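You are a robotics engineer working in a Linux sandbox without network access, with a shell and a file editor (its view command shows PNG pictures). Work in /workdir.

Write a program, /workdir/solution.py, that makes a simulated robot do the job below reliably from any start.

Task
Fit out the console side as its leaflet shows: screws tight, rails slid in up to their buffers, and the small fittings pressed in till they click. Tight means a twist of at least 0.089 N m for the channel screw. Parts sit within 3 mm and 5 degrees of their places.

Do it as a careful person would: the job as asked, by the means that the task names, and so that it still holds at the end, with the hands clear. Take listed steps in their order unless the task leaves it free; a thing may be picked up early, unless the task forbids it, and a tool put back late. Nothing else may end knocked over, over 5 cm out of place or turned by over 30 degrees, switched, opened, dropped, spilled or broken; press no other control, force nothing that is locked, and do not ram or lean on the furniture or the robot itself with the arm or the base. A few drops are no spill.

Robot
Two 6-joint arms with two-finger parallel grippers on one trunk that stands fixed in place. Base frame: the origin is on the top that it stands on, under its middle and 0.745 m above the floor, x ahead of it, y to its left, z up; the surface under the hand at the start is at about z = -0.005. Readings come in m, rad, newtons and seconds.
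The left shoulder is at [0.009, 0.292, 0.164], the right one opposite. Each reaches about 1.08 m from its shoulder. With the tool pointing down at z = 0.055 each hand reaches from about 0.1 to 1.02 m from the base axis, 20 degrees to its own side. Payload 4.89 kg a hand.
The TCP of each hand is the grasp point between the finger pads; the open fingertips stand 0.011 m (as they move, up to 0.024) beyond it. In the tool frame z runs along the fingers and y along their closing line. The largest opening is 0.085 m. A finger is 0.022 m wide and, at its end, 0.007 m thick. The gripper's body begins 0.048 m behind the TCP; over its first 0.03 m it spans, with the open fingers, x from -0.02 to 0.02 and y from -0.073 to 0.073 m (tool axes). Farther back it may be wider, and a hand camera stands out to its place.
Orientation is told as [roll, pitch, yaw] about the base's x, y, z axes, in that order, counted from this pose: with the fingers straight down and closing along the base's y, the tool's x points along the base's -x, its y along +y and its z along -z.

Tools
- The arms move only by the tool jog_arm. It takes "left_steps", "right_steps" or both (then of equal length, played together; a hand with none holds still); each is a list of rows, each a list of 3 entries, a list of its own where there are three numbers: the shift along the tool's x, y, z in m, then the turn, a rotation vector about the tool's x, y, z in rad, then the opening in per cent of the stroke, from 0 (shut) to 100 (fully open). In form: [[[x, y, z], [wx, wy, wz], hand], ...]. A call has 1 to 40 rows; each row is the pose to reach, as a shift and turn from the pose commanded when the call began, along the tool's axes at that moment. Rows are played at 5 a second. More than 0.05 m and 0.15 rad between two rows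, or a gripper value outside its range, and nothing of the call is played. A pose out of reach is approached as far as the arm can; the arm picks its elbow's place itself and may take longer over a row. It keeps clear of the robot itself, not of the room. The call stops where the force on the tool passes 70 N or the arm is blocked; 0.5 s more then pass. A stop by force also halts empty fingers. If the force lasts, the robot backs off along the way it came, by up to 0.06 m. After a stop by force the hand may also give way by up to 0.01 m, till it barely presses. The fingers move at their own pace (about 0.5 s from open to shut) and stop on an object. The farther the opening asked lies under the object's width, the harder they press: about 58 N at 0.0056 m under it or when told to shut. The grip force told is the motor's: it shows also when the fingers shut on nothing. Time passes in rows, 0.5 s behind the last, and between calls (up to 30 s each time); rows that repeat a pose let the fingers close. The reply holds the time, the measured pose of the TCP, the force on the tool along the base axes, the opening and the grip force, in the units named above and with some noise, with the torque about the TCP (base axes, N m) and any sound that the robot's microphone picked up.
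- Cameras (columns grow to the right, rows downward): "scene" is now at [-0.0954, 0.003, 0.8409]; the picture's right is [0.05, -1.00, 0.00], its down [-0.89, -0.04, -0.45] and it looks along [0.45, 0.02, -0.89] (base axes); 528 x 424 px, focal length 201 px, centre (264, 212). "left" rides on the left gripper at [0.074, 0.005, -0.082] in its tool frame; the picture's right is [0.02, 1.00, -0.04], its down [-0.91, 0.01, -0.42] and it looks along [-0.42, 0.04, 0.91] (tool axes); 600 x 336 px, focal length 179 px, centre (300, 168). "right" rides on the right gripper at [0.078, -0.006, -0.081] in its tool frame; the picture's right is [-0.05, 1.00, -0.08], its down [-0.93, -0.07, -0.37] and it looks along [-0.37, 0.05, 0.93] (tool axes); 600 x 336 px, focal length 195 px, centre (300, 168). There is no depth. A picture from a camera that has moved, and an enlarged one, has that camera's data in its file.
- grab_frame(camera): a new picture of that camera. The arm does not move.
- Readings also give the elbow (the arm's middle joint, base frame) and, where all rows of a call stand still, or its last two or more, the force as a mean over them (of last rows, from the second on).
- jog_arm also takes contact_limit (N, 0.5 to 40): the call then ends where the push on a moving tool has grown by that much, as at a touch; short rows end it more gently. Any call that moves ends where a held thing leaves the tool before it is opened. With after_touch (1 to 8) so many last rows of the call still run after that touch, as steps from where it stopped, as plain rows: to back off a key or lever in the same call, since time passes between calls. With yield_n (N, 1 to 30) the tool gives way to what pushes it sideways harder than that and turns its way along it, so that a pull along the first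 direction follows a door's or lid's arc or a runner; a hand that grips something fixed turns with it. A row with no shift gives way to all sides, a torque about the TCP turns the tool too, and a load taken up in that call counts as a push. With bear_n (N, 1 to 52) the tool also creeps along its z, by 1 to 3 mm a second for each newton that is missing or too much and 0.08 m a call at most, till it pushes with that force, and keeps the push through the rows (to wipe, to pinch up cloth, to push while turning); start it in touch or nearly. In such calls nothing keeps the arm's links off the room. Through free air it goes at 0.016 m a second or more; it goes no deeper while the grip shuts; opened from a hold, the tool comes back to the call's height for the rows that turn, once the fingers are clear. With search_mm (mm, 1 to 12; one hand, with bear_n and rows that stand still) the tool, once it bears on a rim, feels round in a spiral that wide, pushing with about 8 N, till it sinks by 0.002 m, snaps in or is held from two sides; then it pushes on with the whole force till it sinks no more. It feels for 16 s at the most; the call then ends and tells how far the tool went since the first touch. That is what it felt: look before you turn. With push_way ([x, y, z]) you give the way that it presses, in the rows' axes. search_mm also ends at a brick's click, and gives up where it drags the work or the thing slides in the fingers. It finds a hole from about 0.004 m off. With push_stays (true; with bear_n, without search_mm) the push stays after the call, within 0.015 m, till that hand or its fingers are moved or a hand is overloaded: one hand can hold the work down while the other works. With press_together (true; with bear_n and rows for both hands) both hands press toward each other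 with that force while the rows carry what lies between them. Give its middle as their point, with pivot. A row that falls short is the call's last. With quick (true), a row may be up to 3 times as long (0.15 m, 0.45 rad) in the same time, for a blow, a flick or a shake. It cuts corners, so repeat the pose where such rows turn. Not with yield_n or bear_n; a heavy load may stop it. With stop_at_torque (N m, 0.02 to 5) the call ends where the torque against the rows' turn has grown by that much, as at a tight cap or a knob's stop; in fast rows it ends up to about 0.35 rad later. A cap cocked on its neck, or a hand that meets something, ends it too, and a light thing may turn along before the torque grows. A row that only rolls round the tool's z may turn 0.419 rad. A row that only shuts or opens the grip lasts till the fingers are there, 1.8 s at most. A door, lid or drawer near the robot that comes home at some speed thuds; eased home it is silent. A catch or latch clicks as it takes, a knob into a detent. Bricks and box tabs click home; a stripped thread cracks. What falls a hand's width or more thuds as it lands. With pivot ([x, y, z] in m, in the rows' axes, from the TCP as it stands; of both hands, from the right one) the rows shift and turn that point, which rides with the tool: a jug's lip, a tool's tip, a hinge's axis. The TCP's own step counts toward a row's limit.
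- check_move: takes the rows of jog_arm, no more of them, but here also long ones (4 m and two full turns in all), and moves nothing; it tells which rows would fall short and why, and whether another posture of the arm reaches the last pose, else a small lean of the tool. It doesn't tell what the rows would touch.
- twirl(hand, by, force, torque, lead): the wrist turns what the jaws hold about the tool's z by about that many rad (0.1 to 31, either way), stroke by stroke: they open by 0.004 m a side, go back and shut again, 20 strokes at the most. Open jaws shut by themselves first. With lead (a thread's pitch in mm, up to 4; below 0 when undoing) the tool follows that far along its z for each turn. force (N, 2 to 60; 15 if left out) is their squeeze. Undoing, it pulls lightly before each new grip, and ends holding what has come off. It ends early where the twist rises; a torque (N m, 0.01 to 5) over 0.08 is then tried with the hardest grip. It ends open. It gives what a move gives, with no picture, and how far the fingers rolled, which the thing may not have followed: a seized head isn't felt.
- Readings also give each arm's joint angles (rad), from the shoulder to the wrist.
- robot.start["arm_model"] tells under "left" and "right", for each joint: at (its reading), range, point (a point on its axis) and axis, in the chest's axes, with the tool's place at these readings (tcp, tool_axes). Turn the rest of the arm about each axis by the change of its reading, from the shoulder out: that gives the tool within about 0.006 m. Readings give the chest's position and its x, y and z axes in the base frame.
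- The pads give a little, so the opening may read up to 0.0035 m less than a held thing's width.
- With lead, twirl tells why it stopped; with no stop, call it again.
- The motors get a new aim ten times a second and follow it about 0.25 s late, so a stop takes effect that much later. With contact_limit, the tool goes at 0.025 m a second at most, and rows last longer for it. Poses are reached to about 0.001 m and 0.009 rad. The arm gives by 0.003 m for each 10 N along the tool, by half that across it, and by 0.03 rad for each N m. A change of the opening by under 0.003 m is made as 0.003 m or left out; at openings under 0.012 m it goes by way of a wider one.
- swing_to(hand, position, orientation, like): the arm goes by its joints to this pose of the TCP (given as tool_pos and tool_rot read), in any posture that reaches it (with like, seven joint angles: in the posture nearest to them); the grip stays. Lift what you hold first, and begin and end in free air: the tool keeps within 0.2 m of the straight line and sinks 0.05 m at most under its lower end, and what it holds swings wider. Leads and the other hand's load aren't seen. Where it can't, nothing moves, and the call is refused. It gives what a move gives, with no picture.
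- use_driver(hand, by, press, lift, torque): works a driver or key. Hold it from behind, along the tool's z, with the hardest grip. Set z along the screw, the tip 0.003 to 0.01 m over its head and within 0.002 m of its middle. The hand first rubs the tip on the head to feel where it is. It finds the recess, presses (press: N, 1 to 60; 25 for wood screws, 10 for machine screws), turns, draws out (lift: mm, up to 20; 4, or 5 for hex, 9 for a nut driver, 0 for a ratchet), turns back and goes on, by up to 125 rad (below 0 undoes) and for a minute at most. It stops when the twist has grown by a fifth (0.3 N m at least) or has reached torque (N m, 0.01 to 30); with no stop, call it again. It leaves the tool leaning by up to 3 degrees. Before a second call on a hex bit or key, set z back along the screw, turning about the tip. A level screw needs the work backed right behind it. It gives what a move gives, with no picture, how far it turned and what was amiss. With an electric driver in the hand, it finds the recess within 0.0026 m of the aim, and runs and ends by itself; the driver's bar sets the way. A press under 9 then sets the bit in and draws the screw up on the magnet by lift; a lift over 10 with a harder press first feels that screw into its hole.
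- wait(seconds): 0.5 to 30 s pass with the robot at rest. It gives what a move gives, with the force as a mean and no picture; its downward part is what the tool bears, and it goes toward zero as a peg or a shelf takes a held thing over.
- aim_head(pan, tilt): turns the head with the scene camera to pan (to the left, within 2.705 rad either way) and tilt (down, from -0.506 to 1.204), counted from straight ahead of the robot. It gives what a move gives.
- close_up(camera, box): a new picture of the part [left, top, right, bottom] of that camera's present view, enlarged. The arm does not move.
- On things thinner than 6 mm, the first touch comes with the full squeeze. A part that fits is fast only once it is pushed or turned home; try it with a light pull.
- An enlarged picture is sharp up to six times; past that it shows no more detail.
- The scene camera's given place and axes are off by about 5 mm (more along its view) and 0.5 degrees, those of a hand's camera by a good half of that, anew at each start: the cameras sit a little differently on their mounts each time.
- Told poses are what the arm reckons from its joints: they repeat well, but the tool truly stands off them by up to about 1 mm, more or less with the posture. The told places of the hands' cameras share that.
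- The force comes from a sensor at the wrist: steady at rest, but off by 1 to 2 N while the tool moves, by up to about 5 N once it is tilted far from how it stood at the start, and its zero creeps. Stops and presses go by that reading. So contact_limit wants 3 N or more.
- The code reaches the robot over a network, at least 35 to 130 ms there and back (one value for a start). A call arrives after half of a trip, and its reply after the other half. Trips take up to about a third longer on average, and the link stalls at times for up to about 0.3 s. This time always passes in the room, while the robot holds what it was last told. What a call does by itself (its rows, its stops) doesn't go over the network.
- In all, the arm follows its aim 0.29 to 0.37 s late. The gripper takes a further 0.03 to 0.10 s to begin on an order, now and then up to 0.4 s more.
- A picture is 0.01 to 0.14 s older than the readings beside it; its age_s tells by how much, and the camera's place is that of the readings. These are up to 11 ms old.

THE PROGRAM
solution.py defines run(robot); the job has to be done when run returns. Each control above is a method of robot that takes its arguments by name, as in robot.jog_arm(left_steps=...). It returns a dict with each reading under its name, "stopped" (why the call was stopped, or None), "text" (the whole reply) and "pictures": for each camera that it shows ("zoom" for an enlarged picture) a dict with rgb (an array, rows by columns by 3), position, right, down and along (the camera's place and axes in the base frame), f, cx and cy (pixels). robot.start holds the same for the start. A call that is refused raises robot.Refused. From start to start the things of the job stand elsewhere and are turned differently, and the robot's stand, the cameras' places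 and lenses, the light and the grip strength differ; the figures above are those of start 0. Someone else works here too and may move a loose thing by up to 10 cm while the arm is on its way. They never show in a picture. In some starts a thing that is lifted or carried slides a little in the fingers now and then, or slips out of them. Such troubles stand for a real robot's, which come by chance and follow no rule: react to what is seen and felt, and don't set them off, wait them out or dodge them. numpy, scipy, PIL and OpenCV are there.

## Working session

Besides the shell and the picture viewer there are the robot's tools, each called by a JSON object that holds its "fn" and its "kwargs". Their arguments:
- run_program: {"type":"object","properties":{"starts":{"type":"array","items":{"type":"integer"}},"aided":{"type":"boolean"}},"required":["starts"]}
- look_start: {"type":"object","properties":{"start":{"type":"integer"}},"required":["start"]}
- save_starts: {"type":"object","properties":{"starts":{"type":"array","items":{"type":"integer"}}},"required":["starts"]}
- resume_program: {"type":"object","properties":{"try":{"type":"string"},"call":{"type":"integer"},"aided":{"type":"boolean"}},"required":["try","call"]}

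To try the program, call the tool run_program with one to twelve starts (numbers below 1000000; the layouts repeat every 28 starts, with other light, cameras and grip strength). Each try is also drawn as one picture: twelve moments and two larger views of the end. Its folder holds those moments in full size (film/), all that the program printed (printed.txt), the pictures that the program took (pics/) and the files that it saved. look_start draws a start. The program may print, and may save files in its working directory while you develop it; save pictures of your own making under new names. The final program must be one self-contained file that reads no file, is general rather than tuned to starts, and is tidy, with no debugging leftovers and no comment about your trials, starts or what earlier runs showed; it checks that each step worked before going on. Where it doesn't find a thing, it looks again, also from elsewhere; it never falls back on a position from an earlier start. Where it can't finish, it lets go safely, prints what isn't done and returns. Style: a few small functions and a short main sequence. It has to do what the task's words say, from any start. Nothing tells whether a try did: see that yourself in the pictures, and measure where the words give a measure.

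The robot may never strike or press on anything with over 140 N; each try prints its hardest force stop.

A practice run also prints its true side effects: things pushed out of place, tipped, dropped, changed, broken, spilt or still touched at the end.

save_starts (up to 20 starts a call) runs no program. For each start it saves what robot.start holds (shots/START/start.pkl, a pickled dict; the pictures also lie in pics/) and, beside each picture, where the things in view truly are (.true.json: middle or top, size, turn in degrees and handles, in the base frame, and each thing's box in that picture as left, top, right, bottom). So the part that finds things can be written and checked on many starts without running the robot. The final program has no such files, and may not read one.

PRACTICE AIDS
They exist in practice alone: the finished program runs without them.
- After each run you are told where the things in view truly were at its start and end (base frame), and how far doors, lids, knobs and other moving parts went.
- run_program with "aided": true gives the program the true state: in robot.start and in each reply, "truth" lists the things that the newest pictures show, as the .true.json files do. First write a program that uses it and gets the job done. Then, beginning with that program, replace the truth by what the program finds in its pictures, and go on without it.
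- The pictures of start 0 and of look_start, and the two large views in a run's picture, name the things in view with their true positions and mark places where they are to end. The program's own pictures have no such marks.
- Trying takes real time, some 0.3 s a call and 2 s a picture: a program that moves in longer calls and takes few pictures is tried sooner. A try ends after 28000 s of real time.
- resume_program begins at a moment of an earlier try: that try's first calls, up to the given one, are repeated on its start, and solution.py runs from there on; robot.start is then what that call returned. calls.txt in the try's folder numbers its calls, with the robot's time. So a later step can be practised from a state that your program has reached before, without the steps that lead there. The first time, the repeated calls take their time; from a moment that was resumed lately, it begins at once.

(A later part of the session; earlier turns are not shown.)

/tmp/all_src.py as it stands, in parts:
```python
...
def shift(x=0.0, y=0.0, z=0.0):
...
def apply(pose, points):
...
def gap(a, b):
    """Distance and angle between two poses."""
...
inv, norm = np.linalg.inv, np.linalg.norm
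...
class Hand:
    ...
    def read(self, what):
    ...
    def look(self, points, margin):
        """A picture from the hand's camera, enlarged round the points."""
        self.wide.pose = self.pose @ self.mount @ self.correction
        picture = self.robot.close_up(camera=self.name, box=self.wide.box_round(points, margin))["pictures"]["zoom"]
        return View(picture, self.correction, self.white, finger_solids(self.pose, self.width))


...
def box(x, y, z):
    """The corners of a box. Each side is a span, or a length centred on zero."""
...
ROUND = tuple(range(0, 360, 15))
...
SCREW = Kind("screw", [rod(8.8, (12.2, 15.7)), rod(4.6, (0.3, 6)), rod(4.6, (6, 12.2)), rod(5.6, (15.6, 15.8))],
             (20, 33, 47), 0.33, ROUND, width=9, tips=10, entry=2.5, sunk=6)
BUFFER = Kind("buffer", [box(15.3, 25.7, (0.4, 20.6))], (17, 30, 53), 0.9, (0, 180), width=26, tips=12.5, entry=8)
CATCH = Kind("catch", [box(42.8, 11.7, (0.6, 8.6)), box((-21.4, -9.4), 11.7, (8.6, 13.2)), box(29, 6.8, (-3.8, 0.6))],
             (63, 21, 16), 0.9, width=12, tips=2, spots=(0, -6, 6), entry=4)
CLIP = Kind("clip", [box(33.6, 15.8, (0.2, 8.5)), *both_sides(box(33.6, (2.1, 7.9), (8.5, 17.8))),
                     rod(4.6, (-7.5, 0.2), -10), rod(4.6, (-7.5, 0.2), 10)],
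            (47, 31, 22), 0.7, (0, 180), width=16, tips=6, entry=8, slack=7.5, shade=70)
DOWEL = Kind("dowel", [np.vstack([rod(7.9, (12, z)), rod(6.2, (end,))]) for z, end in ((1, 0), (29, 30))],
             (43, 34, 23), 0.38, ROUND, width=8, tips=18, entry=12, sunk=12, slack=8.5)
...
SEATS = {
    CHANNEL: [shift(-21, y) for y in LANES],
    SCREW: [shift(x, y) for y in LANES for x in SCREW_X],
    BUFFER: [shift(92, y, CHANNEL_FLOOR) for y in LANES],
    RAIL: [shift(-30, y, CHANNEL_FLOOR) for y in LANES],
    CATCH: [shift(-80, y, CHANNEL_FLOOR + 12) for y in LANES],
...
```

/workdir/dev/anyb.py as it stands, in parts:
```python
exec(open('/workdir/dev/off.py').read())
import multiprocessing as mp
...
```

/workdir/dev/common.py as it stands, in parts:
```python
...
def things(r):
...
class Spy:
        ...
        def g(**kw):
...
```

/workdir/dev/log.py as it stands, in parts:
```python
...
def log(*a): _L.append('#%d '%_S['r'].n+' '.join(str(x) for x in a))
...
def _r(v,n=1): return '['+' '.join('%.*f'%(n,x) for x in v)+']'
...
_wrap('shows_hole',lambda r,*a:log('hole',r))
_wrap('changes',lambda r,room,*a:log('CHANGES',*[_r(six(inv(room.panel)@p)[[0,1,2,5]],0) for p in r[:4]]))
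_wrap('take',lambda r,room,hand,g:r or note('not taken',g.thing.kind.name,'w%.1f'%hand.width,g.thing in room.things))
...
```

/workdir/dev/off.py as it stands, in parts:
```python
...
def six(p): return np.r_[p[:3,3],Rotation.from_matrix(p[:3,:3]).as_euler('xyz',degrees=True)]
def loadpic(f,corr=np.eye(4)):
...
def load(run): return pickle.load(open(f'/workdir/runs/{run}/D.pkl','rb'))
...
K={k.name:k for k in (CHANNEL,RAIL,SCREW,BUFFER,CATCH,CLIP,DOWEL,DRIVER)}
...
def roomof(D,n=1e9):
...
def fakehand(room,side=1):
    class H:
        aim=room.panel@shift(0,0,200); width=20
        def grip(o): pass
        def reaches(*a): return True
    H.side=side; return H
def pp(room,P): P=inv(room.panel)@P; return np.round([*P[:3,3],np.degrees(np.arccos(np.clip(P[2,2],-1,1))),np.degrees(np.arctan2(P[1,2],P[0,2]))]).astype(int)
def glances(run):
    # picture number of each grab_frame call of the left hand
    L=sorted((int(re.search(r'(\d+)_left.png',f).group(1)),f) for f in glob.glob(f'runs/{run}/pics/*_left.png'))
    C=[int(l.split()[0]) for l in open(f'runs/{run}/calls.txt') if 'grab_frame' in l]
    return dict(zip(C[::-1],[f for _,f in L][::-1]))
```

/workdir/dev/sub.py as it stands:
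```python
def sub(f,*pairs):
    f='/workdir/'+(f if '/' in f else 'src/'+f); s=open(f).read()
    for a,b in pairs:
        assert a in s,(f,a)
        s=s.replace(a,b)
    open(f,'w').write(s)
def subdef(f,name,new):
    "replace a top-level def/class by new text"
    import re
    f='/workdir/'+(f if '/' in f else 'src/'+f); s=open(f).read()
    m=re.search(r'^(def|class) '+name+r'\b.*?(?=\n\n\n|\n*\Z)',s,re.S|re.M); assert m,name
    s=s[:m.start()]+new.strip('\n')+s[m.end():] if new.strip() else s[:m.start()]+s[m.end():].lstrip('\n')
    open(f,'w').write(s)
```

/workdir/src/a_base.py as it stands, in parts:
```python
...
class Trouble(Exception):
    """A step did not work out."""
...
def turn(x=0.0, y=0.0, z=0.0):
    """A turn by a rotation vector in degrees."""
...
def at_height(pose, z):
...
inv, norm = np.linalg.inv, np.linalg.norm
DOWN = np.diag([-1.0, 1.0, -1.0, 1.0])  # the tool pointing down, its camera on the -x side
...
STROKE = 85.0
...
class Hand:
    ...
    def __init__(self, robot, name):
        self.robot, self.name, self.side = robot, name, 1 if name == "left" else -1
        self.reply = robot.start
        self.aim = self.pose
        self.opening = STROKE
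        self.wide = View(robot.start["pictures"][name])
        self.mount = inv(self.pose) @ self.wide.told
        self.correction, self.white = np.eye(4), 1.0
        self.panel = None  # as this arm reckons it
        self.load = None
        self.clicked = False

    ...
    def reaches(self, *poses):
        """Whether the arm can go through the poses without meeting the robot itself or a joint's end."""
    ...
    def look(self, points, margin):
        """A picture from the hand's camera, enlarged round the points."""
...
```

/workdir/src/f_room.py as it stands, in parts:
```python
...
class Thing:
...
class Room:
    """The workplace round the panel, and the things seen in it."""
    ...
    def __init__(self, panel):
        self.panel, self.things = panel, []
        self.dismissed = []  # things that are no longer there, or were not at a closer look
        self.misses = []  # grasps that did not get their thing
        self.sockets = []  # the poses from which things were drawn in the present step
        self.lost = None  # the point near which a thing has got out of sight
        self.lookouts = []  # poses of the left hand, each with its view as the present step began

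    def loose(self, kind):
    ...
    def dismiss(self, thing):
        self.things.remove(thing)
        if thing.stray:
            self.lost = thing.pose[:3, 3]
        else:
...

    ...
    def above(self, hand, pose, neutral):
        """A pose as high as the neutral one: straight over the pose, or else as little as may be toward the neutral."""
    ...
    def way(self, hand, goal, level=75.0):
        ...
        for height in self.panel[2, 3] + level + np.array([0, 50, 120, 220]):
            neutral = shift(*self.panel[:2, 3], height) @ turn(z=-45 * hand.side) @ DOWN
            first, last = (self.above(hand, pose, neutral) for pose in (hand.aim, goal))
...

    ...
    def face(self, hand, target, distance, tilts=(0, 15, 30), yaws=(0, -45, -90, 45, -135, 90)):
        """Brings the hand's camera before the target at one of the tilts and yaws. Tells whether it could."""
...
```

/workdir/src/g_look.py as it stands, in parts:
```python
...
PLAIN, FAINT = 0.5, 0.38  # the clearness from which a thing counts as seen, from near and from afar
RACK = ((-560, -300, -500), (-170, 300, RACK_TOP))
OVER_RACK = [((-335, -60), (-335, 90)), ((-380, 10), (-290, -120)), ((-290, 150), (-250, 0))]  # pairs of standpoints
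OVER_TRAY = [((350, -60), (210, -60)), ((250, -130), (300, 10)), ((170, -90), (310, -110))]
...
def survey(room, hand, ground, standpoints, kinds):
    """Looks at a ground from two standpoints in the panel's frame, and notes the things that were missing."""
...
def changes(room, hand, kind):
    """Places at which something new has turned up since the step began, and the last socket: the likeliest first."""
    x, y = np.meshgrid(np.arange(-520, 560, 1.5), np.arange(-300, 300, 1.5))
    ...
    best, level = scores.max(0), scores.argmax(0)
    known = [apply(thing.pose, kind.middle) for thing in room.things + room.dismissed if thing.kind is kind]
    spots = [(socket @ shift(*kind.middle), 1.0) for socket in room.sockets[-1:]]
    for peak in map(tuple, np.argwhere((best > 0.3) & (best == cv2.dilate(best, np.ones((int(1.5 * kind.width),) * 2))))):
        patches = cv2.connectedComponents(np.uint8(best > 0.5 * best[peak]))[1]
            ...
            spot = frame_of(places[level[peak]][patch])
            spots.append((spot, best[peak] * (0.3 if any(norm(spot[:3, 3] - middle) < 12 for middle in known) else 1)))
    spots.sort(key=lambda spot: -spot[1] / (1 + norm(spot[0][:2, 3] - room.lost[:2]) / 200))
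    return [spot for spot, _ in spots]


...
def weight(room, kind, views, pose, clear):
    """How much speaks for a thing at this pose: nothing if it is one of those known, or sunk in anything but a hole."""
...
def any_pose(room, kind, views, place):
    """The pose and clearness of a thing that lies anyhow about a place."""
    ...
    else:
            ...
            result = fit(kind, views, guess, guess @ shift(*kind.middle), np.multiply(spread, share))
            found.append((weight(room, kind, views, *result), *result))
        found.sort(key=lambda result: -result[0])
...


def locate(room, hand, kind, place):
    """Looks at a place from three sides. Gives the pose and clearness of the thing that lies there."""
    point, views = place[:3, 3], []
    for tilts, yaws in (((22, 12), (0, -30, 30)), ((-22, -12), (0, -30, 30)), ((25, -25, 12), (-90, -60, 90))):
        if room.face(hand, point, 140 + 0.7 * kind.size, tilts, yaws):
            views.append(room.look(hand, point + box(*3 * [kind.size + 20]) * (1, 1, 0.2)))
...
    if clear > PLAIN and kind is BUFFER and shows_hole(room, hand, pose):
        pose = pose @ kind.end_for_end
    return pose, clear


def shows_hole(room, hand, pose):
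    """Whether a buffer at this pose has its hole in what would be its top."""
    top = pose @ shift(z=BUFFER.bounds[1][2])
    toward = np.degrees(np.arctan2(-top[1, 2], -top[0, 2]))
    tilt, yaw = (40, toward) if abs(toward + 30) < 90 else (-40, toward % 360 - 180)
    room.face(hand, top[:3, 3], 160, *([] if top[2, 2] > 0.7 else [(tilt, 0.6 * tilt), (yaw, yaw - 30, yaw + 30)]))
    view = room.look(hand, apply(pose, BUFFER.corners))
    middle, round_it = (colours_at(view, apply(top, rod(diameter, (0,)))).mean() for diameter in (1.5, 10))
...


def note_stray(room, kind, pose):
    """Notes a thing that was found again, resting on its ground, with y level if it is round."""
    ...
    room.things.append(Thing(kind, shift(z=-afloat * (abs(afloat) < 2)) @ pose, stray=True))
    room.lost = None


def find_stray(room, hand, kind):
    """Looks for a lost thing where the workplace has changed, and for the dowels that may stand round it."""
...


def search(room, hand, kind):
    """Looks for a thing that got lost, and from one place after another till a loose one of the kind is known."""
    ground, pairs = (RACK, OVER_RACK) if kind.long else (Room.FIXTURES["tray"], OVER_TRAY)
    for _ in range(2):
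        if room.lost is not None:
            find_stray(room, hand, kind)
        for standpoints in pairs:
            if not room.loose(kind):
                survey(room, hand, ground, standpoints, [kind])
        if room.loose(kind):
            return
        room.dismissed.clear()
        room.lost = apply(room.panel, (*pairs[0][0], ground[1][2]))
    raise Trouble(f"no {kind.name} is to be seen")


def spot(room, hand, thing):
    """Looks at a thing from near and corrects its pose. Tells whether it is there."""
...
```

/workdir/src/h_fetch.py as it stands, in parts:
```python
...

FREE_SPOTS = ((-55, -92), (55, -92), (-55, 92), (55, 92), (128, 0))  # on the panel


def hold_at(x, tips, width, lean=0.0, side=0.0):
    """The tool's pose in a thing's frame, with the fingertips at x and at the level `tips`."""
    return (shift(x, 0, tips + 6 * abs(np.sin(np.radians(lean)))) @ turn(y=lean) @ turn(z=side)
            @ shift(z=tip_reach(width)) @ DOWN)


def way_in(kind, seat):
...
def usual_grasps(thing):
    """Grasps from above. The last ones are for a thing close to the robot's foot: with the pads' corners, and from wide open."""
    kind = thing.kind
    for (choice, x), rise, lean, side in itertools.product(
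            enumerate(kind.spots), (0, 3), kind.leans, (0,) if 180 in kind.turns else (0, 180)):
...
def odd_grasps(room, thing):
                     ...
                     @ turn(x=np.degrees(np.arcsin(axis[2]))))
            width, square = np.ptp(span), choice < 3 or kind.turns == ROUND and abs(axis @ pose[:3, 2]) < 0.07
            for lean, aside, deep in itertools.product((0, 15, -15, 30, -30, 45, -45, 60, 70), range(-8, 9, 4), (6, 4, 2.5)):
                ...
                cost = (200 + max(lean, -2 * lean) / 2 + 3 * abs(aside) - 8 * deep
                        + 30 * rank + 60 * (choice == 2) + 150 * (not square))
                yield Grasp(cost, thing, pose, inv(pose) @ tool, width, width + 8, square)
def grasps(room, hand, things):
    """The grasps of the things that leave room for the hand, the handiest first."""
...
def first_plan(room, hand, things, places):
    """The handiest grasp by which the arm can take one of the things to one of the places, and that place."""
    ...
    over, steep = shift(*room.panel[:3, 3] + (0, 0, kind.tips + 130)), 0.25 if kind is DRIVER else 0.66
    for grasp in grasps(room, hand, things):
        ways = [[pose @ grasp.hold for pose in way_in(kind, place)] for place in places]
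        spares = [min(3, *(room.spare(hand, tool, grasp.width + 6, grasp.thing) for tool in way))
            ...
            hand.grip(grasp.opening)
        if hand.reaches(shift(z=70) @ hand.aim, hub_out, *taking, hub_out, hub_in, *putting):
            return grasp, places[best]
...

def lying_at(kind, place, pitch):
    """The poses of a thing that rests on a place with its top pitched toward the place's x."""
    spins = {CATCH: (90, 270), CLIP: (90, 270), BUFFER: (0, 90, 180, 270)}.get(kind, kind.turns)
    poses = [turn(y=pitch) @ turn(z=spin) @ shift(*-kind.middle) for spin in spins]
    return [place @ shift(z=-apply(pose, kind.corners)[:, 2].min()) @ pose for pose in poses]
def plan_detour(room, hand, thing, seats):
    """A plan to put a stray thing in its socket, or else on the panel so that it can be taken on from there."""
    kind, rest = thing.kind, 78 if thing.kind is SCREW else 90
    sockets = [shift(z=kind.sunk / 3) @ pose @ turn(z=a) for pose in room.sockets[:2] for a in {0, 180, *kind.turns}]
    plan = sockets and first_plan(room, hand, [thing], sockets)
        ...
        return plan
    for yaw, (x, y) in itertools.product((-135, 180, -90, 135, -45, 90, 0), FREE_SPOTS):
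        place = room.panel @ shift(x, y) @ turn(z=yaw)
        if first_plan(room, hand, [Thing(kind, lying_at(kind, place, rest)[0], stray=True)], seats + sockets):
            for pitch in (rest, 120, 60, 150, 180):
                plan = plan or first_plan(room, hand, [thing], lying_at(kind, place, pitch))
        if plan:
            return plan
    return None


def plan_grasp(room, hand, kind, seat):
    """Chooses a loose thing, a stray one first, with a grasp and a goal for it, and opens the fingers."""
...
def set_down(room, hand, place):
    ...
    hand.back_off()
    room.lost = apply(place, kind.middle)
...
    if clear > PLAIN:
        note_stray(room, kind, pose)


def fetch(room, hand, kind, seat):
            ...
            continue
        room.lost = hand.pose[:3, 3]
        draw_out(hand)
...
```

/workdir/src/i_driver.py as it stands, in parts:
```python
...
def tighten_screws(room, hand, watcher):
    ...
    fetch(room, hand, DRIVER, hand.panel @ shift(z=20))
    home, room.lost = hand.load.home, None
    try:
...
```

```bash
cd /workdir && cat > /tmp/e.py <<'E'
exec(open('dev/sub.py').read())
sub('g_look.py',
('''    known = [apply(thing.pose, kind.middle) for thing in room.things + room.dismissed if thing.kind is kind]
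    spots = [(socket @ shift(*kind.middle), 1.0) for socket in room.sockets[-1:]]
''','''    known = [apply(pose, kind.middle) for pose in room.sockets + [thing.pose for thing in room.things if thing.kind is kind]]
    spots = []
'''),
('''            spots.append((spot, best[peak] * (0.3 if any(norm(spot[:3, 3] - middle) < 12 for middle in known) else 1)))
    spots.sort(key=lambda spot: -spot[1] / (1 + norm(spot[0][:2, 3] - room.lost[:2]) / 200))
    return [spot for spot, _ in spots]
''','''            spots.append((spot, best[peak] * (0.6 if any(norm(spot[:3, 3] - middle) < 10 for middle in known) else 1)))
    return spots
'''),("since the step began, and the last socket: the likeliest first.","since the step began, each with a score: about 2 where it is plain."))
E
python3 /tmp/e.py; cat > dev/chg.py <<'E'
exec(open('dev/off.py').read())
for run in sys.argv[2:]:
    D=load(run); cal=[d for d in D if d['tag']=='cal'][1]; LOG=open(f'runs/{run}/log.txt').readlines(); N=lambda w:[int(l.split()[0][1:]) for l in LOG if w in l]
    Z=sorted((int(re.search(r'(\d+)_zoom.png',f).group(1)),f) for f in glob.glob(f'runs/{run}/pics/*_zoom.png')); C=[int(l.split()[0]) for l in open(f'runs/{run}/calls.txt') if 'close_up' in l]; G=dict(zip(C,[f for _,f in Z]))
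    def pic(c): v=loadpic(G[c],cal['c']); v.rgb/=cal['white']; return v
    for n0 in N('DROP '+sys.argv[1]):
        n=min(c for c in N('CHANGES') if c>n0); room=roomof(D,n); f=max(x for x in N('FOLLOW') if x<n); last3=lambda m:[pic(c) for c in [c for c in C if c<=m][-3:]]
        room.lookouts=[(None,v) for v in last3(f-1)]; now=iter(last3(n)); h=fakehand(room); h.glance=lambda:next(now); room.travel=lambda*a:0; room.things=[]
        print(run[-2:],n,*['%.2f'%s+str(pp(room,p)[:2].tolist()).replace(', ',' ') for p,s in sorted(changes(room,h,K[sys.argv[1]]),key=lambda s:-s[1])[:6]])
E
python3 dev/chg.py dowel 051_start{0,7,12,17}; python3 dev/chg.py catch 051_start{0,7}
```

```text
t0 1196 2.55[138 -79] 1.21[212 -112] 0.87[361 253] 0.76[525 198] 0.57[68 92] 0.51[169 -63]
t7 890 1.80[217 -112] 1.45[157 -44] 0.76[56 239] 0.68[482 225] 0.62[525 183] 0.61[94 116]
t7 970 2.25[-109 105] 1.90[256 -116] 1.48[157 -44] 0.89[-171 143] 0.82[-174 118] 0.49[250 18]
t7 1047 2.59[286 -27] 2.23[-107 104] 1.91[297 -114] 1.78[2 103] 1.66[157 -44] 0.86[-169 143]
12 967 1.88[-47 64] 1.23[215 -113] 0.71[406 -113] 0.62[89 154] 0.56[62 20] 0.55[330 -113]
12 1045 2.74[38 79] 2.40[-105 105] 1.55[239 -113] 0.90[-166 143] 0.85[450 280] 0.68[359 293]
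17 969 2.38[183 -80] 1.72[210 -107] 1.10[-86 185] 0.86[-283 265] 0.81[-158 250] 0.74[-90 128]
t0 396 2.80[276 81] 0.73[336 256] 0.37[526 204] 0.34[459 286] 0.34[9 284] 0.33[-154 242]
t7 382 0.45[315 293] 0.37[536 254] 0.35[371 128]
t7 444 2.76[45 54] 2.28[-86 -47] 1.19[349 18] 1.19[266 18] 1.02[503 260] 0.82[-175 -72]
```

```bash
cd /workdir && cat > /tmp/e.py <<'E'
exec(open('dev/sub.py').read())
sub('g_look.py',
('''    known = [apply(pose, kind.middle) for pose in room.sockets + [thing.pose for thing in room.things if thing.kind is kind]]
''','''    doubts = ([(thing.pose, 0.3) for thing in room.things if thing.kind is kind] + [(miss.pose, 0.85) for miss in room.misses]
              + [(pose, 0.55) for pose in room.sockets])
'''),
('''            spots.append((spot, best[peak] * (0.6 if any(norm(spot[:3, 3] - middle) < 10 for middle in known) else 1)))
    return spots
''','''            doubt = np.prod([share for pose, share in doubts if norm(spot[:3, 3] - apply(pose, kind.middle)) < 12])
            spots.append((spot, best[peak] * doubt * (1 if y[peak] < 160 else 0.7)))
    return sorted(spots, key=lambda spot: -spot[1])
'''),
('''            found.append((weight(room, kind, views, *result), *result))''','''            astray = norm((apply(result[0], kind.middle) - place[:3, 3])[:2]) / (8 + kind.size / 4)
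            found.append((weight(room, kind, views, *result) / (1 + astray ** 2), *result))'''))
subdef('g_look.py','find_stray','''def find_stray(room, hand, kind, least):
    """Looks for a thing where the workplace has changed by at least that score. Tells whether it found one."""
    for place, score in changes(room, hand, kind)[:3]:
        if score > least and locate(room, hand, kind, place):
            if not room.loose(DOWEL) and apply(inv(room.panel), place[:3, 3])[0] > 150:  # they may be in the way
                survey(room, hand, Room.FIXTURES["tray"], OVER_TRAY[0], [DOWEL])
            return True
    return False
''')
subdef('g_look.py','search','''def search(room, hand, kind):
    """Looks for a thing that got lost, and in one way after another till a loose one of the kind is known."""
    ground, pairs = (RACK, OVER_RACK) if kind.long else (Room.FIXTURES["tray"], OVER_TRAY)
    if room.lost and not find_stray(room, hand, kind, 1.15):
        room.things += [Thing(kind, pose) for pose in room.sockets[-1:]]  # it may have fallen back
    room.lost = False
    for standpoints, least in zip(pairs + pairs[:1], (1.15, 0.8, 0.5, 0.3)):
        if not room.loose(kind):
            survey(room, hand, ground, standpoints, [kind])
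        if room.loose(kind) or find_stray(room, hand, kind, least):
            return
        if least < 1:
            room.dismissed.clear()
    raise Trouble(f"no {kind.name} is to be seen")
''')
s=open('src/g_look.py').read(); a=s.index('def locate('); b=s.index('def shows_hole'); s=s[:a]+s[b:]; open('src/g_look.py','w').write(s)
subdef('g_look.py','note_stray','''def locate(room, hand, kind, place):
    """Looks at a place from three sides and notes the thing that lies there. Tells whether one does."""
    point, views = place[:3, 3], []
    sides = (((22, 12), (0, -30, 30)), ((-22, -12), (0, -30, 30)), ((25, -25, 12), (-90, -60, 90)),
             ((40, 30), (-45, -20)), ((40, 25), (30, 60, 10)))
    for extra, (tilts, yaws) in itertools.product((0, 90), sides):
        if len(views) < 3 and room.face(hand, point, 140 + 0.7 * kind.size + extra, tilts, yaws):
            views.append(room.look(hand, point + box(*3 * [kind.size + 20]) * (1, 1, 0.2)))
    pose, clear = any_pose(room, kind, views, place) if len(views) > 1 else (None, 0.0)
    if clear < FAINT:
        return False
    if kind is BUFFER and shows_hole(room, hand, pose) or kind is DOWEL and pose[2, 2] < 0:
        pose = pose @ kind.end_for_end
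    if kind.turns == ROUND:  # puts y level
        pose = pose @ turn(z=np.degrees(np.arctan2(pose[2, 1], pose[2, 0])))
    afloat = room.afloat(kind, pose)
    room.things.append(Thing(kind, shift(z=-afloat * (abs(afloat) < 2)) @ pose, stray=True))
    return True
''')
sub('f_room.py',("self.lost = None  # the point near which a thing has got out of sight","self.lost = False  # a thing has got out of sight"),("self.lost = thing.pose[:3, 3]","self.lost = True"))
sub('h_fetch.py',('''    room.lost = apply(place, kind.middle)
    pose, clear = locate(room, hand, kind, place @ shift(*kind.middle))
    if clear > PLAIN:
        note_stray(room, kind, pose)
''','''    room.lost = not locate(room, hand, kind, place @ shift(*kind.middle))
'''),("room.lost = hand.pose[:3, 3]","room.lost = True  # until it is put somewhere"),
("hand.reaches(shift(z=70) @ hand.aim, hub_out,","hand.reaches(room.above(hand, hand.aim, over @ FACING[hand.side]), over @ FACING[hand.side], hub_out,"))
sub('h_fit.py',('''    if room.lost is not None:
        room.lost = at_height(hand.pose, room.panel[2, 3])[:3, 3]
''',''),("room.lost = None","room.lost = False"))
sub('i_driver.py',("hand.load.home, None","hand.load.home, False"))
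sub('h_fetch.py',("room.above(hand, hand.aim, over @ FACING[hand.side]), over @ FACING[hand.side], hub_out,","room.above(hand, hand.aim, neutral), neutral, hub_out,"),
("    for grasp in grasps(room, hand, things):\n        ways","    neutral = over @ hand.neutral\n    for grasp in grasps(room, hand, things):\n        ways"))
sub('f_room.py',("@ turn(z=-45 * hand.side) @ DOWN","@ hand.neutral")); sub('h_fit.py',("@ turn(z=-45 * hand.side) @ DOWN","@ hand.neutral"))
sub('a_base.py',("        self.opening = STROKE\n","        self.neutral = turn(z=-45 * self.side) @ DOWN  # from here the wrist can roll either way\n        self.opening = STROKE\n"))
sub('dev/log.py',("_r(six(inv(room.panel)@p)[[0,1,2,5]],0) for p in r[:4]","'%.1f'%s+_r(six(inv(room.panel)@p)[[0,1,2]],0) for p,s in r[:3]"))
sub('dev/off.py',("    H.side=side;","    H.side=side; H.opening=20; H.load=None; H.neutral=turn(z=-45*side)@DOWN; H.aim=H.aim@H.neutral;"))
E
python3 /tmp/e.py; cat > /tmp/a.py <<'E'
exec(open('dev/off.py').read())
for run,n in (('051_start12',492),('051_start7',453)):
    D=load(run); d=[d for d in D if d['tag']=='any' and d['n']==n][0]; room=roomof(D,n); t=Thing(CATCH,d['P'],stray=True); room.things.append(t); h=fakehand(room)
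    G=list(grasps(room,h,[t])); print(len(G),sorted({(round(g.width),*pp(room,g.pose@g.hold@DOWN)[3:].tolist()) for g in G})[:14])
    for yaw,(x,y) in itertools.product((180,-90,90,0),FREE_SPOTS[::2]):
        place=room.panel@shift(x,y)@turn(z=yaw); t2=Thing(CATCH,lying_at(CATCH,place,90)[0],stray=True)
        p=first_plan(room,h,[t2],[room.panel@SEATS[CATCH][1]]); print(yaw,x,y,p and (round(p[0].width),pp(room,p[0].pose@p[0].hold@DOWN)[3:]),end='; ')
    print()
E
time python3 /tmp/a.py
```

```text
55 [(43, 2, 12), (45, 0, 77), (45, 0, 85), (45, 15, -90), (45, 15, 90), (45, 30, 90), (45, 45, -90), (45, 60, -90)]
180 -55 -92 None; 180 -55 92 None; 180 128 0 None; -90 -55 -92 None; -90 -55 92 None; -90 128 0 None; 90 -55 -92 None; 90 -55 92 None; 90 128 0 None; 0 -55 -92 None; 0 -55 92 None; 0 128 0 None; 
649 [(17, 0, -157), (17, 0, 165), (17, 1, -85), (17, 15, -180), (17, 15, -173), (17, 15, 0), (17, 15, 2), (17, 15, 180), (17, 30, -180), (17, 30, -174), (17, 30, 0), (17, 30, 4), (17, 30, 180), (17, 45, -180)]
180 -55 -92 None; 180 -55 92 None; 180 128 0 None; -90 -55 -92 None; -90 -55 92 None; -90 128 0 None; 90 -55 -92 None; 90 -55 92 None; 90 128 0 None; 0 -55 -92 None; 0 -55 92 None; 0 128 0 None; 
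real	1m0.716s
user	1m0.774s
sys	0m0.096s
```

```bash
cd /workdir && cat > /tmp/e.py <<'E'
exec(open('dev/sub.py').read())
sub('h_fetch.py',
("choice < 3 or kind.turns","choice < 2 or kind.turns"),
("30 * rank + 60 * (choice == 2) + 150 * (not square))","30 * rank + 50 * choice * (not square))"),
('''def lying_at(kind, place, pitch):
    """The poses of a thing that rests on a place with its top pitched toward the place's x."""
    spins = {CATCH: (90, 270), CLIP: (90, 270), BUFFER: (0, 90, 180, 270)}.get(kind, kind.turns)
''','''def lying_at(kind, place, pitch, spins):
    """The poses of a thing that rests on a place with its top pitched toward the place's x."""
'''),
("    kind, rest = thing.kind, 78 if thing.kind is SCREW else 90\n","    kind = thing.kind\n"),
("lying_at(kind, place, rest)[0]","lying_at(kind, place, *RESTS[kind][0])[0]"),
('''            for pitch in (rest, 120, 60, 150, 180):
                plan = plan or first_plan(room, hand, [thing], lying_at(kind, place, pitch))
        if plan:
            return plan
    return None
''','''            places.append(place)
        if len(places) == 3:
            break
    for rest, place in itertools.product(RESTS[kind], places):
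        plan = plan or first_plan(room, hand, [thing], lying_at(kind, place, *rest))
    return plan
'''),
("    for yaw, (x, y) in itertools.product((-135, 180, -90, 135, -45, 90, 0), FREE_SPOTS):","    places = []\n    for (x, y), yaw in itertools.product(FREE_SPOTS, (-135, 180, -90, 135, -45, 90, 0)):"),
("  # on the panel\n","""  # on the panel
RESTS = {  # the pitches and spins at which to put down a thing that cannot be righted in one go, the best first
    SCREW: [(pitch, ROUND) for pitch in (78, 120, 60, 150, 180)],
    DOWEL: [(pitch, ROUND) for pitch in (90, 120, 60, 150)],
    BUFFER: [(pitch, (0, 90, 180, 270)) for pitch in (90, 120, 60, 180)],
    CLIP: [(pitch, (90, 270)) for pitch in (90, 120, 60, 180)] + [(90, (0, 180))],
    CATCH: [(90, (180,)), (90, (0,)), (90, (90, 270)), (171, (0, 180)), (135, (90, 270)), (45, (90, 270))],
}
"""))
E
python3 /tmp/e.py; cat > /tmp/a.py <<'E'
exec(open('dev/off.py').read())
import multiprocessing as mp
def one(a):
    run,n,k,flip=a
    D=load(run); d=[d for d in D if d['tag']=='any' and d['n']==n][0]; room=roomof(D,n); P=d['P']@flip; h=fakehand(room); s=run[-2:]+' '+k.name
    room.things=[t for t in room.things if t.kind is not k or gap(t.pose,P)[0]>20]
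    for i in range(4):
        t=Thing(k,P,stray=True); room.things.append(t); t0=time.time(); seat=room.panel@SEATS[k][1]
        g,P=plan_grasp(room,h,k,seat); room.things.remove(t)
        if not g or g.thing is not t: s+=' NONE'; break
        s+=f'\n  {pp(room,g.pose)} w{g.width:.0f} {pp(room,g.pose@g.hold@DOWN)[3:]} -> {pp(room,P)} {pp(room,P@g.hold@DOWN)[3:]} {time.time()-t0:.0f}s'
        if gap(P,seat)[0]<1: break
    return s
M=shift(*CATCH.middle); I=np.eye(4)
with mp.Pool(2) as p: print(*p.map(one,[('051_start12',492,CATCH,I),('051_start7',453,CATCH,I),('051_start17',424,CATCH,shift(z=3)@M@turn(x=180)@turn(y=9)@inv(M)),('049_start6',413,BUFFER,BUFFER.end_for_end)] if 0 else []),end='')
JOBS=[('051_start12',492,CATCH,I),('051_start7',453,CATCH,I),('051_start17',424,CATCH,shift(z=3)@M@turn(x=180)@turn(y=9)@inv(M)),('049_start6',413,BUFFER,BUFFER.end_for_end)]
def job(i): return one(JOBS[i])
with mp.Pool(2) as p: print(*p.map(job,range(len(JOBS))),sep='\n')
E
time python3 /tmp/a.py
```

```text
12 catch
  [ 66   9   6  91 102] w45 [ 0 77] -> [-55 -87   6  90 -90] [ 3 25] 16s
  [-55 -87   6  90 -90] w43 [  0 150] -> [-55 -87   6  90 -90] [  0 150] 38s
  [-55 -87   6  90 -90] w43 [  0 150] -> [-55 -87   6  90 -90] [  0 150] 38s
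  [-55 -87   6  90 -90] w43 [  0 150] -> [-55 -87   6  90 -90] [  0 150] 38s
t7 catch
  [50 48 20 89 95] w17 [45  4] -> [ -52  -89   21   90 -135] [ 45 -45] 5s
  [ -52  -89   21   90 -135] w12 [  60 -135] -> [-80  45  14   0   0] [30  0] 0s
17 catch
  [ 75   6  14 174  10] w12 [ 45 -27] -> [-55 -87  21  90 -90] [40 90] 19s
  [-55 -87  21  90 -90] w12 [ 60 -90] -> [-80  45  14   0   0] [30  0] 0s
t6 buffer
  [180 -16 -21 179 120] w26 [15 -2] -> [-55 -83  17 120 -90] [45 90] 30s
  [-55 -83  17 120 -90] w26 [ 15 -90] -> [ 55 -81   8  90 -90] [15 90] 87s
  [ 55 -81   8  90 -90] w26 [ 70 -90] -> [92 45  2  0  0] [  20 -180] 1s
real	2m22.603s
user	4m31.309s
sys	0m0.272s
```

```bash
cd /workdir && cat > /tmp/e.py <<'E'
exec(open('dev/sub.py').read())
sub('h_fetch.py',("((-55, -92), (55, -92), (-55, 92), (55, 92), (128, 0))","((120, -88), (-55, -95), (55, -95), (120, 88), (-55, 95), (55, 95), (128, 0))"),
("        if first_plan(room, hand, [Thing(kind, lying_at(kind, place, *RESTS[kind][0])[0], stray=True)], seats + sockets):",
"        laid = Thing(kind, lying_at(kind, place, *RESTS[kind][0])[0], stray=True)\n        if gap(place, thing.pose)[0] > 30 and first_plan(room, hand, [laid], seats + sockets):"))
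E
python3 /tmp/e.py; time python3 /tmp/a.py; cp /tmp/a.py dev/plans.py
```

```text
12 catch
  [ 66   9   6  91 102] w45 [ 45 -90] -> [ 123  -85    6   90 -135] [47 31] 14s
  [ 123  -85    6   90 -135] w17 [ 45 135] -> [ -52  -92   21   90 -135] [ 45 -45] 4s
  [ -52  -92   21   90 -135] w12 [  60 -135] -> [-80  45  14   0   0] [30  0] 0s
t7 catch
  [50 48 20 89 95] w17 [45  4] -> [ 123  -85   21   90 -135] [ 45 -45] 6s
  [ 123  -85   21   90 -135] w12 [  60 -135] -> [-80  45  14   0   0] [30  0] 1s
17 catch
  [ 75   6  14 174  10] w12 [ 45 -27] -> [ 123  -85   21   90 -135] [40 45] 5s
  [ 123  -85   21   90 -135] w12 [  45 -135] -> [-80  45  14   0   0] [45  0] 0s
t6 buffer
  [180 -16 -21 179 120] w26 [45  1] -> [120 -79  17 120 -90] [15 90] 23s
  [120 -79  17 120 -90] w26 [ 15 -90] -> [-55 -84   8  90 -90] [15 90] 28s
  [-55 -84   8  90 -90] w26 [ 70 -90] -> [92 45  2  0  0] [  20 -180] 1s
real	1m4.061s
user	1m22.856s
sys	0m0.172s
```

```bash
cd /workdir && cat src/b_panel.py | sed -n '1,125p'
```

```text
# ---------------------------------------------------------------- the panel
# Its frame lies in the middle of its top face, with x toward the edge that takes the clips.

LANES = (-45.0, 45.0)
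DOWEL_HOLES = [(x, y) for y in (107.0, -107.0) for x in (-110.0, 0.0, 110.0)]
PEG_X, SCREW_X, CLIP_X = (-131.0, 64.0), (-91.0, 24.0), 131.0
HOLES = np.array([(x, y, 0.0) for x, y in DOWEL_HOLES]
                 + [(x, y, 0.0) for y in LANES for x in PEG_X + SCREW_X]
                 + [(CLIP_X, y + side, 0.0) for y in LANES for side in (-10, 10)])
PANEL_TOP = 42.0  # over the bench


def dark_spots(view):
    """The middles of the dark spots that have bright ground all round them."""
    grey = view.rgb.mean(2)
    ground = cv2.morphologyEx(cv2.GaussianBlur(grey, (0, 0), 1.0), cv2.MORPH_CLOSE, np.ones((31, 31)))
    dark = (grey < 0.75 * ground) & (ground > 0.7 * np.percentile(grey, 98))
    _, labels, boxes, _ = cv2.connectedComponentsWithStats(dark.astype(np.uint8))
    spots = []
    for label, (x, y, w, h, area) in enumerate(boxes):
        if area < max(3, 0.4 * w * h) or not view.shows(np.array([[x, y], [x + w, y + h]]), 6).all():
            continue
        window = np.s_[y - 6:y + h + 6, x - 6:x + w + 6]
        away = cv2.distanceTransform((labels[window] != label).astype(np.uint8), cv2.DIST_L2, 3)
        ring = grey[window][(away > 2.5) & (away < 5)]
        weight = np.clip(1.86 - 2 * grey[window] / np.median(ring), 0, 1) * (away < 2.5)
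        if np.percentile(ring, 2) > 0.8 * np.median(ring) and weight.sum() > 1:
            rows, columns = np.mgrid[window]
            spots.append([np.average(columns, weights=weight), np.average(rows, weights=weight)])
    return np.reshape(spots, (-1, 2))


def match_pattern(pattern, points, tolerance, stretch):
    """Lays a flat pattern over the points. Gives the indices of the pairs that meet, in both."""
    model, seen = pattern[:, 0] + 1j * pattern[:, 1], points[:, 0] + 1j * points[:, 1]
    first, second = np.nonzero(~np.eye(len(seen), dtype=bool))
    best, pairs = 0.0, (np.zeros(0, int), np.zeros(0, int))
    for a, b in itertools.combinations(model, 2):
        factor = (seen[second] - seen[first]) / (b - a)
        fits = abs(abs(factor) - 1) < stretch
        if abs(b - a) < 60 or not fits.any():
            continue
        laid = seen[first[fits], None] + factor[fits, None] * (model - a)
        misses = abs(laid[:, :, None] - seen)
        scores = np.clip(1 - (misses.min(2) / tolerance) ** 2, 0, 1).sum(1)
        if scores.max() > best:
            best, miss = scores.max(), misses[scores.argmax()]
            met = np.flatnonzero(miss.min(1) < tolerance)
            pairs = met, miss.argmin(1)[met]
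    return pairs


def lay_flat(pattern, points):
    """The level pose that brings the pattern's points nearest to the given ones."""
    a, b = (pattern - pattern.mean(0)) @ [1, 1j, 0], (points - points.mean(0)) @ [1, 1j, 0]
    return shift(*points.mean(0)) @ turn(z=np.angle(np.vdot(a, b), deg=True)) @ shift(*-pattern.mean(0))


def panel_holes(view, z):
    """The panel's holes that the view shows, in the panel's frame, and their pixels."""
    spots = dark_spots(view)[:80]
    holes, seen = match_pattern(HOLES, view.on_level(spots, z), 3.0, 0.1)
    return HOLES[holes], spots[seen]


def white_of(view, panel):
    white = np.median(view.sample(view.rgb, view.project(apply(panel, 0.5 * HOLES))), axis=0)
    return white / white.mean()


def find_panel(robot):
    """The panel's rough pose and its white in enlarged pictures, from the head camera."""
    z = PANEL_TOP - 5
    for pan in (None, 0.0, 0.5, -0.5):
        if pan is not None:
            robot.aim_head(pan=pan, tilt=1.1)
        wide = View(robot.grab_frame(camera="scene")["pictures"]["scene"])
        places = np.array([(x, y, z) for x in range(200, 520, 20) for y in range(-300, 320, 20)], float)
        square = np.array([(x, y, 0) for x in range(-100, 101, 25) for y in range(-125, 126, 25)])
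        pixels = wide.project(places[:, None] + square).astype(np.float32)
        whiteness = cv2.remap(wide.rgb.min(2), pixels, None, cv2.INTER_LINEAR).mean(1)
        box = wide.box_round(places[whiteness.argmax()] + 1.4 * square, 2)
        view = View(robot.close_up(camera="scene", box=box)["pictures"]["zoom"])
        holes, pixels = panel_holes(view, z)
        if len(holes) >= 11:
            stretch = np.sqrt(view.on_level(pixels, z).var(0).sum() / holes.var(0).sum())
            panel = lay_flat(holes, view.on_level(pixels, view.pose[2, 3] + (z - view.pose[2, 3]) / stretch))
            return panel, white_of(view, panel)
    raise Trouble("the console side is not to be seen")


def calibrate(hand, panel):
    """Views the panel's holes from several sides, to correct the hand's camera and the panel's pose."""
    sightings, mounts = [], []
    for x, y, z, roll, pitch, yaw in ((60, 0, 150, 0, 0, 0), (0, -30, 90, 0, 0, 80), (10, 0, 85, 22, 0, 30),
                                      (0, 0, 85, 0, -20, 0), (30, 0, 90, 0, 20, 0), (10, 0, 85, -22, 0, -30),
                                      (0, 30, 90, 0, 0, -80), (20, 0, 60, 0, 0, 0)):
        hand.move(shift(*panel[:3, 3] + (x, y, z)) @ turn(roll, pitch) @ turn(z=yaw) @ DOWN)
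        hand.settle()
        view = View(hand.robot.grab_frame(camera=hand.name)["pictures"][hand.name])
        holes, pixels = panel_holes(view, panel[2, 3])
        mounts.append(to_six(inv(hand.mount) @ inv(hand.pose) @ view.told))
        if len(holes) >= 6 and gap(lay_flat(holes, view.on_level(pixels, panel[2, 3])), panel)[1] < 5:
            sightings.append((view, holes, pixels))
    if len(sightings) < 5:
        raise Trouble(f"the {hand.name} camera does not make out the panel's holes")

    def misses(x):
        errors = [x[:3] / 30, x[3:6] / 3]
        for view, holes, pixels in sightings:
            view.pose = view.told @ from_six(x[:6])
            errors.append((view.project(apply(panel @ shift(*x[6:9]) @ turn(z=x[9]), holes)) - pixels).ravel())
        return np.concatenate(errors)

    x = least_squares(misses, least_squares(misses, np.zeros(10), loss="soft_l1").x, loss="cauchy", f_scale=0.4).x
    hand.correction = from_six(x[:6])
    hand.mount = hand.mount @ from_six(np.mean(mounts, axis=0))
    hand.panel = panel @ shift(*x[6:9]) @ turn(z=x[9])
```

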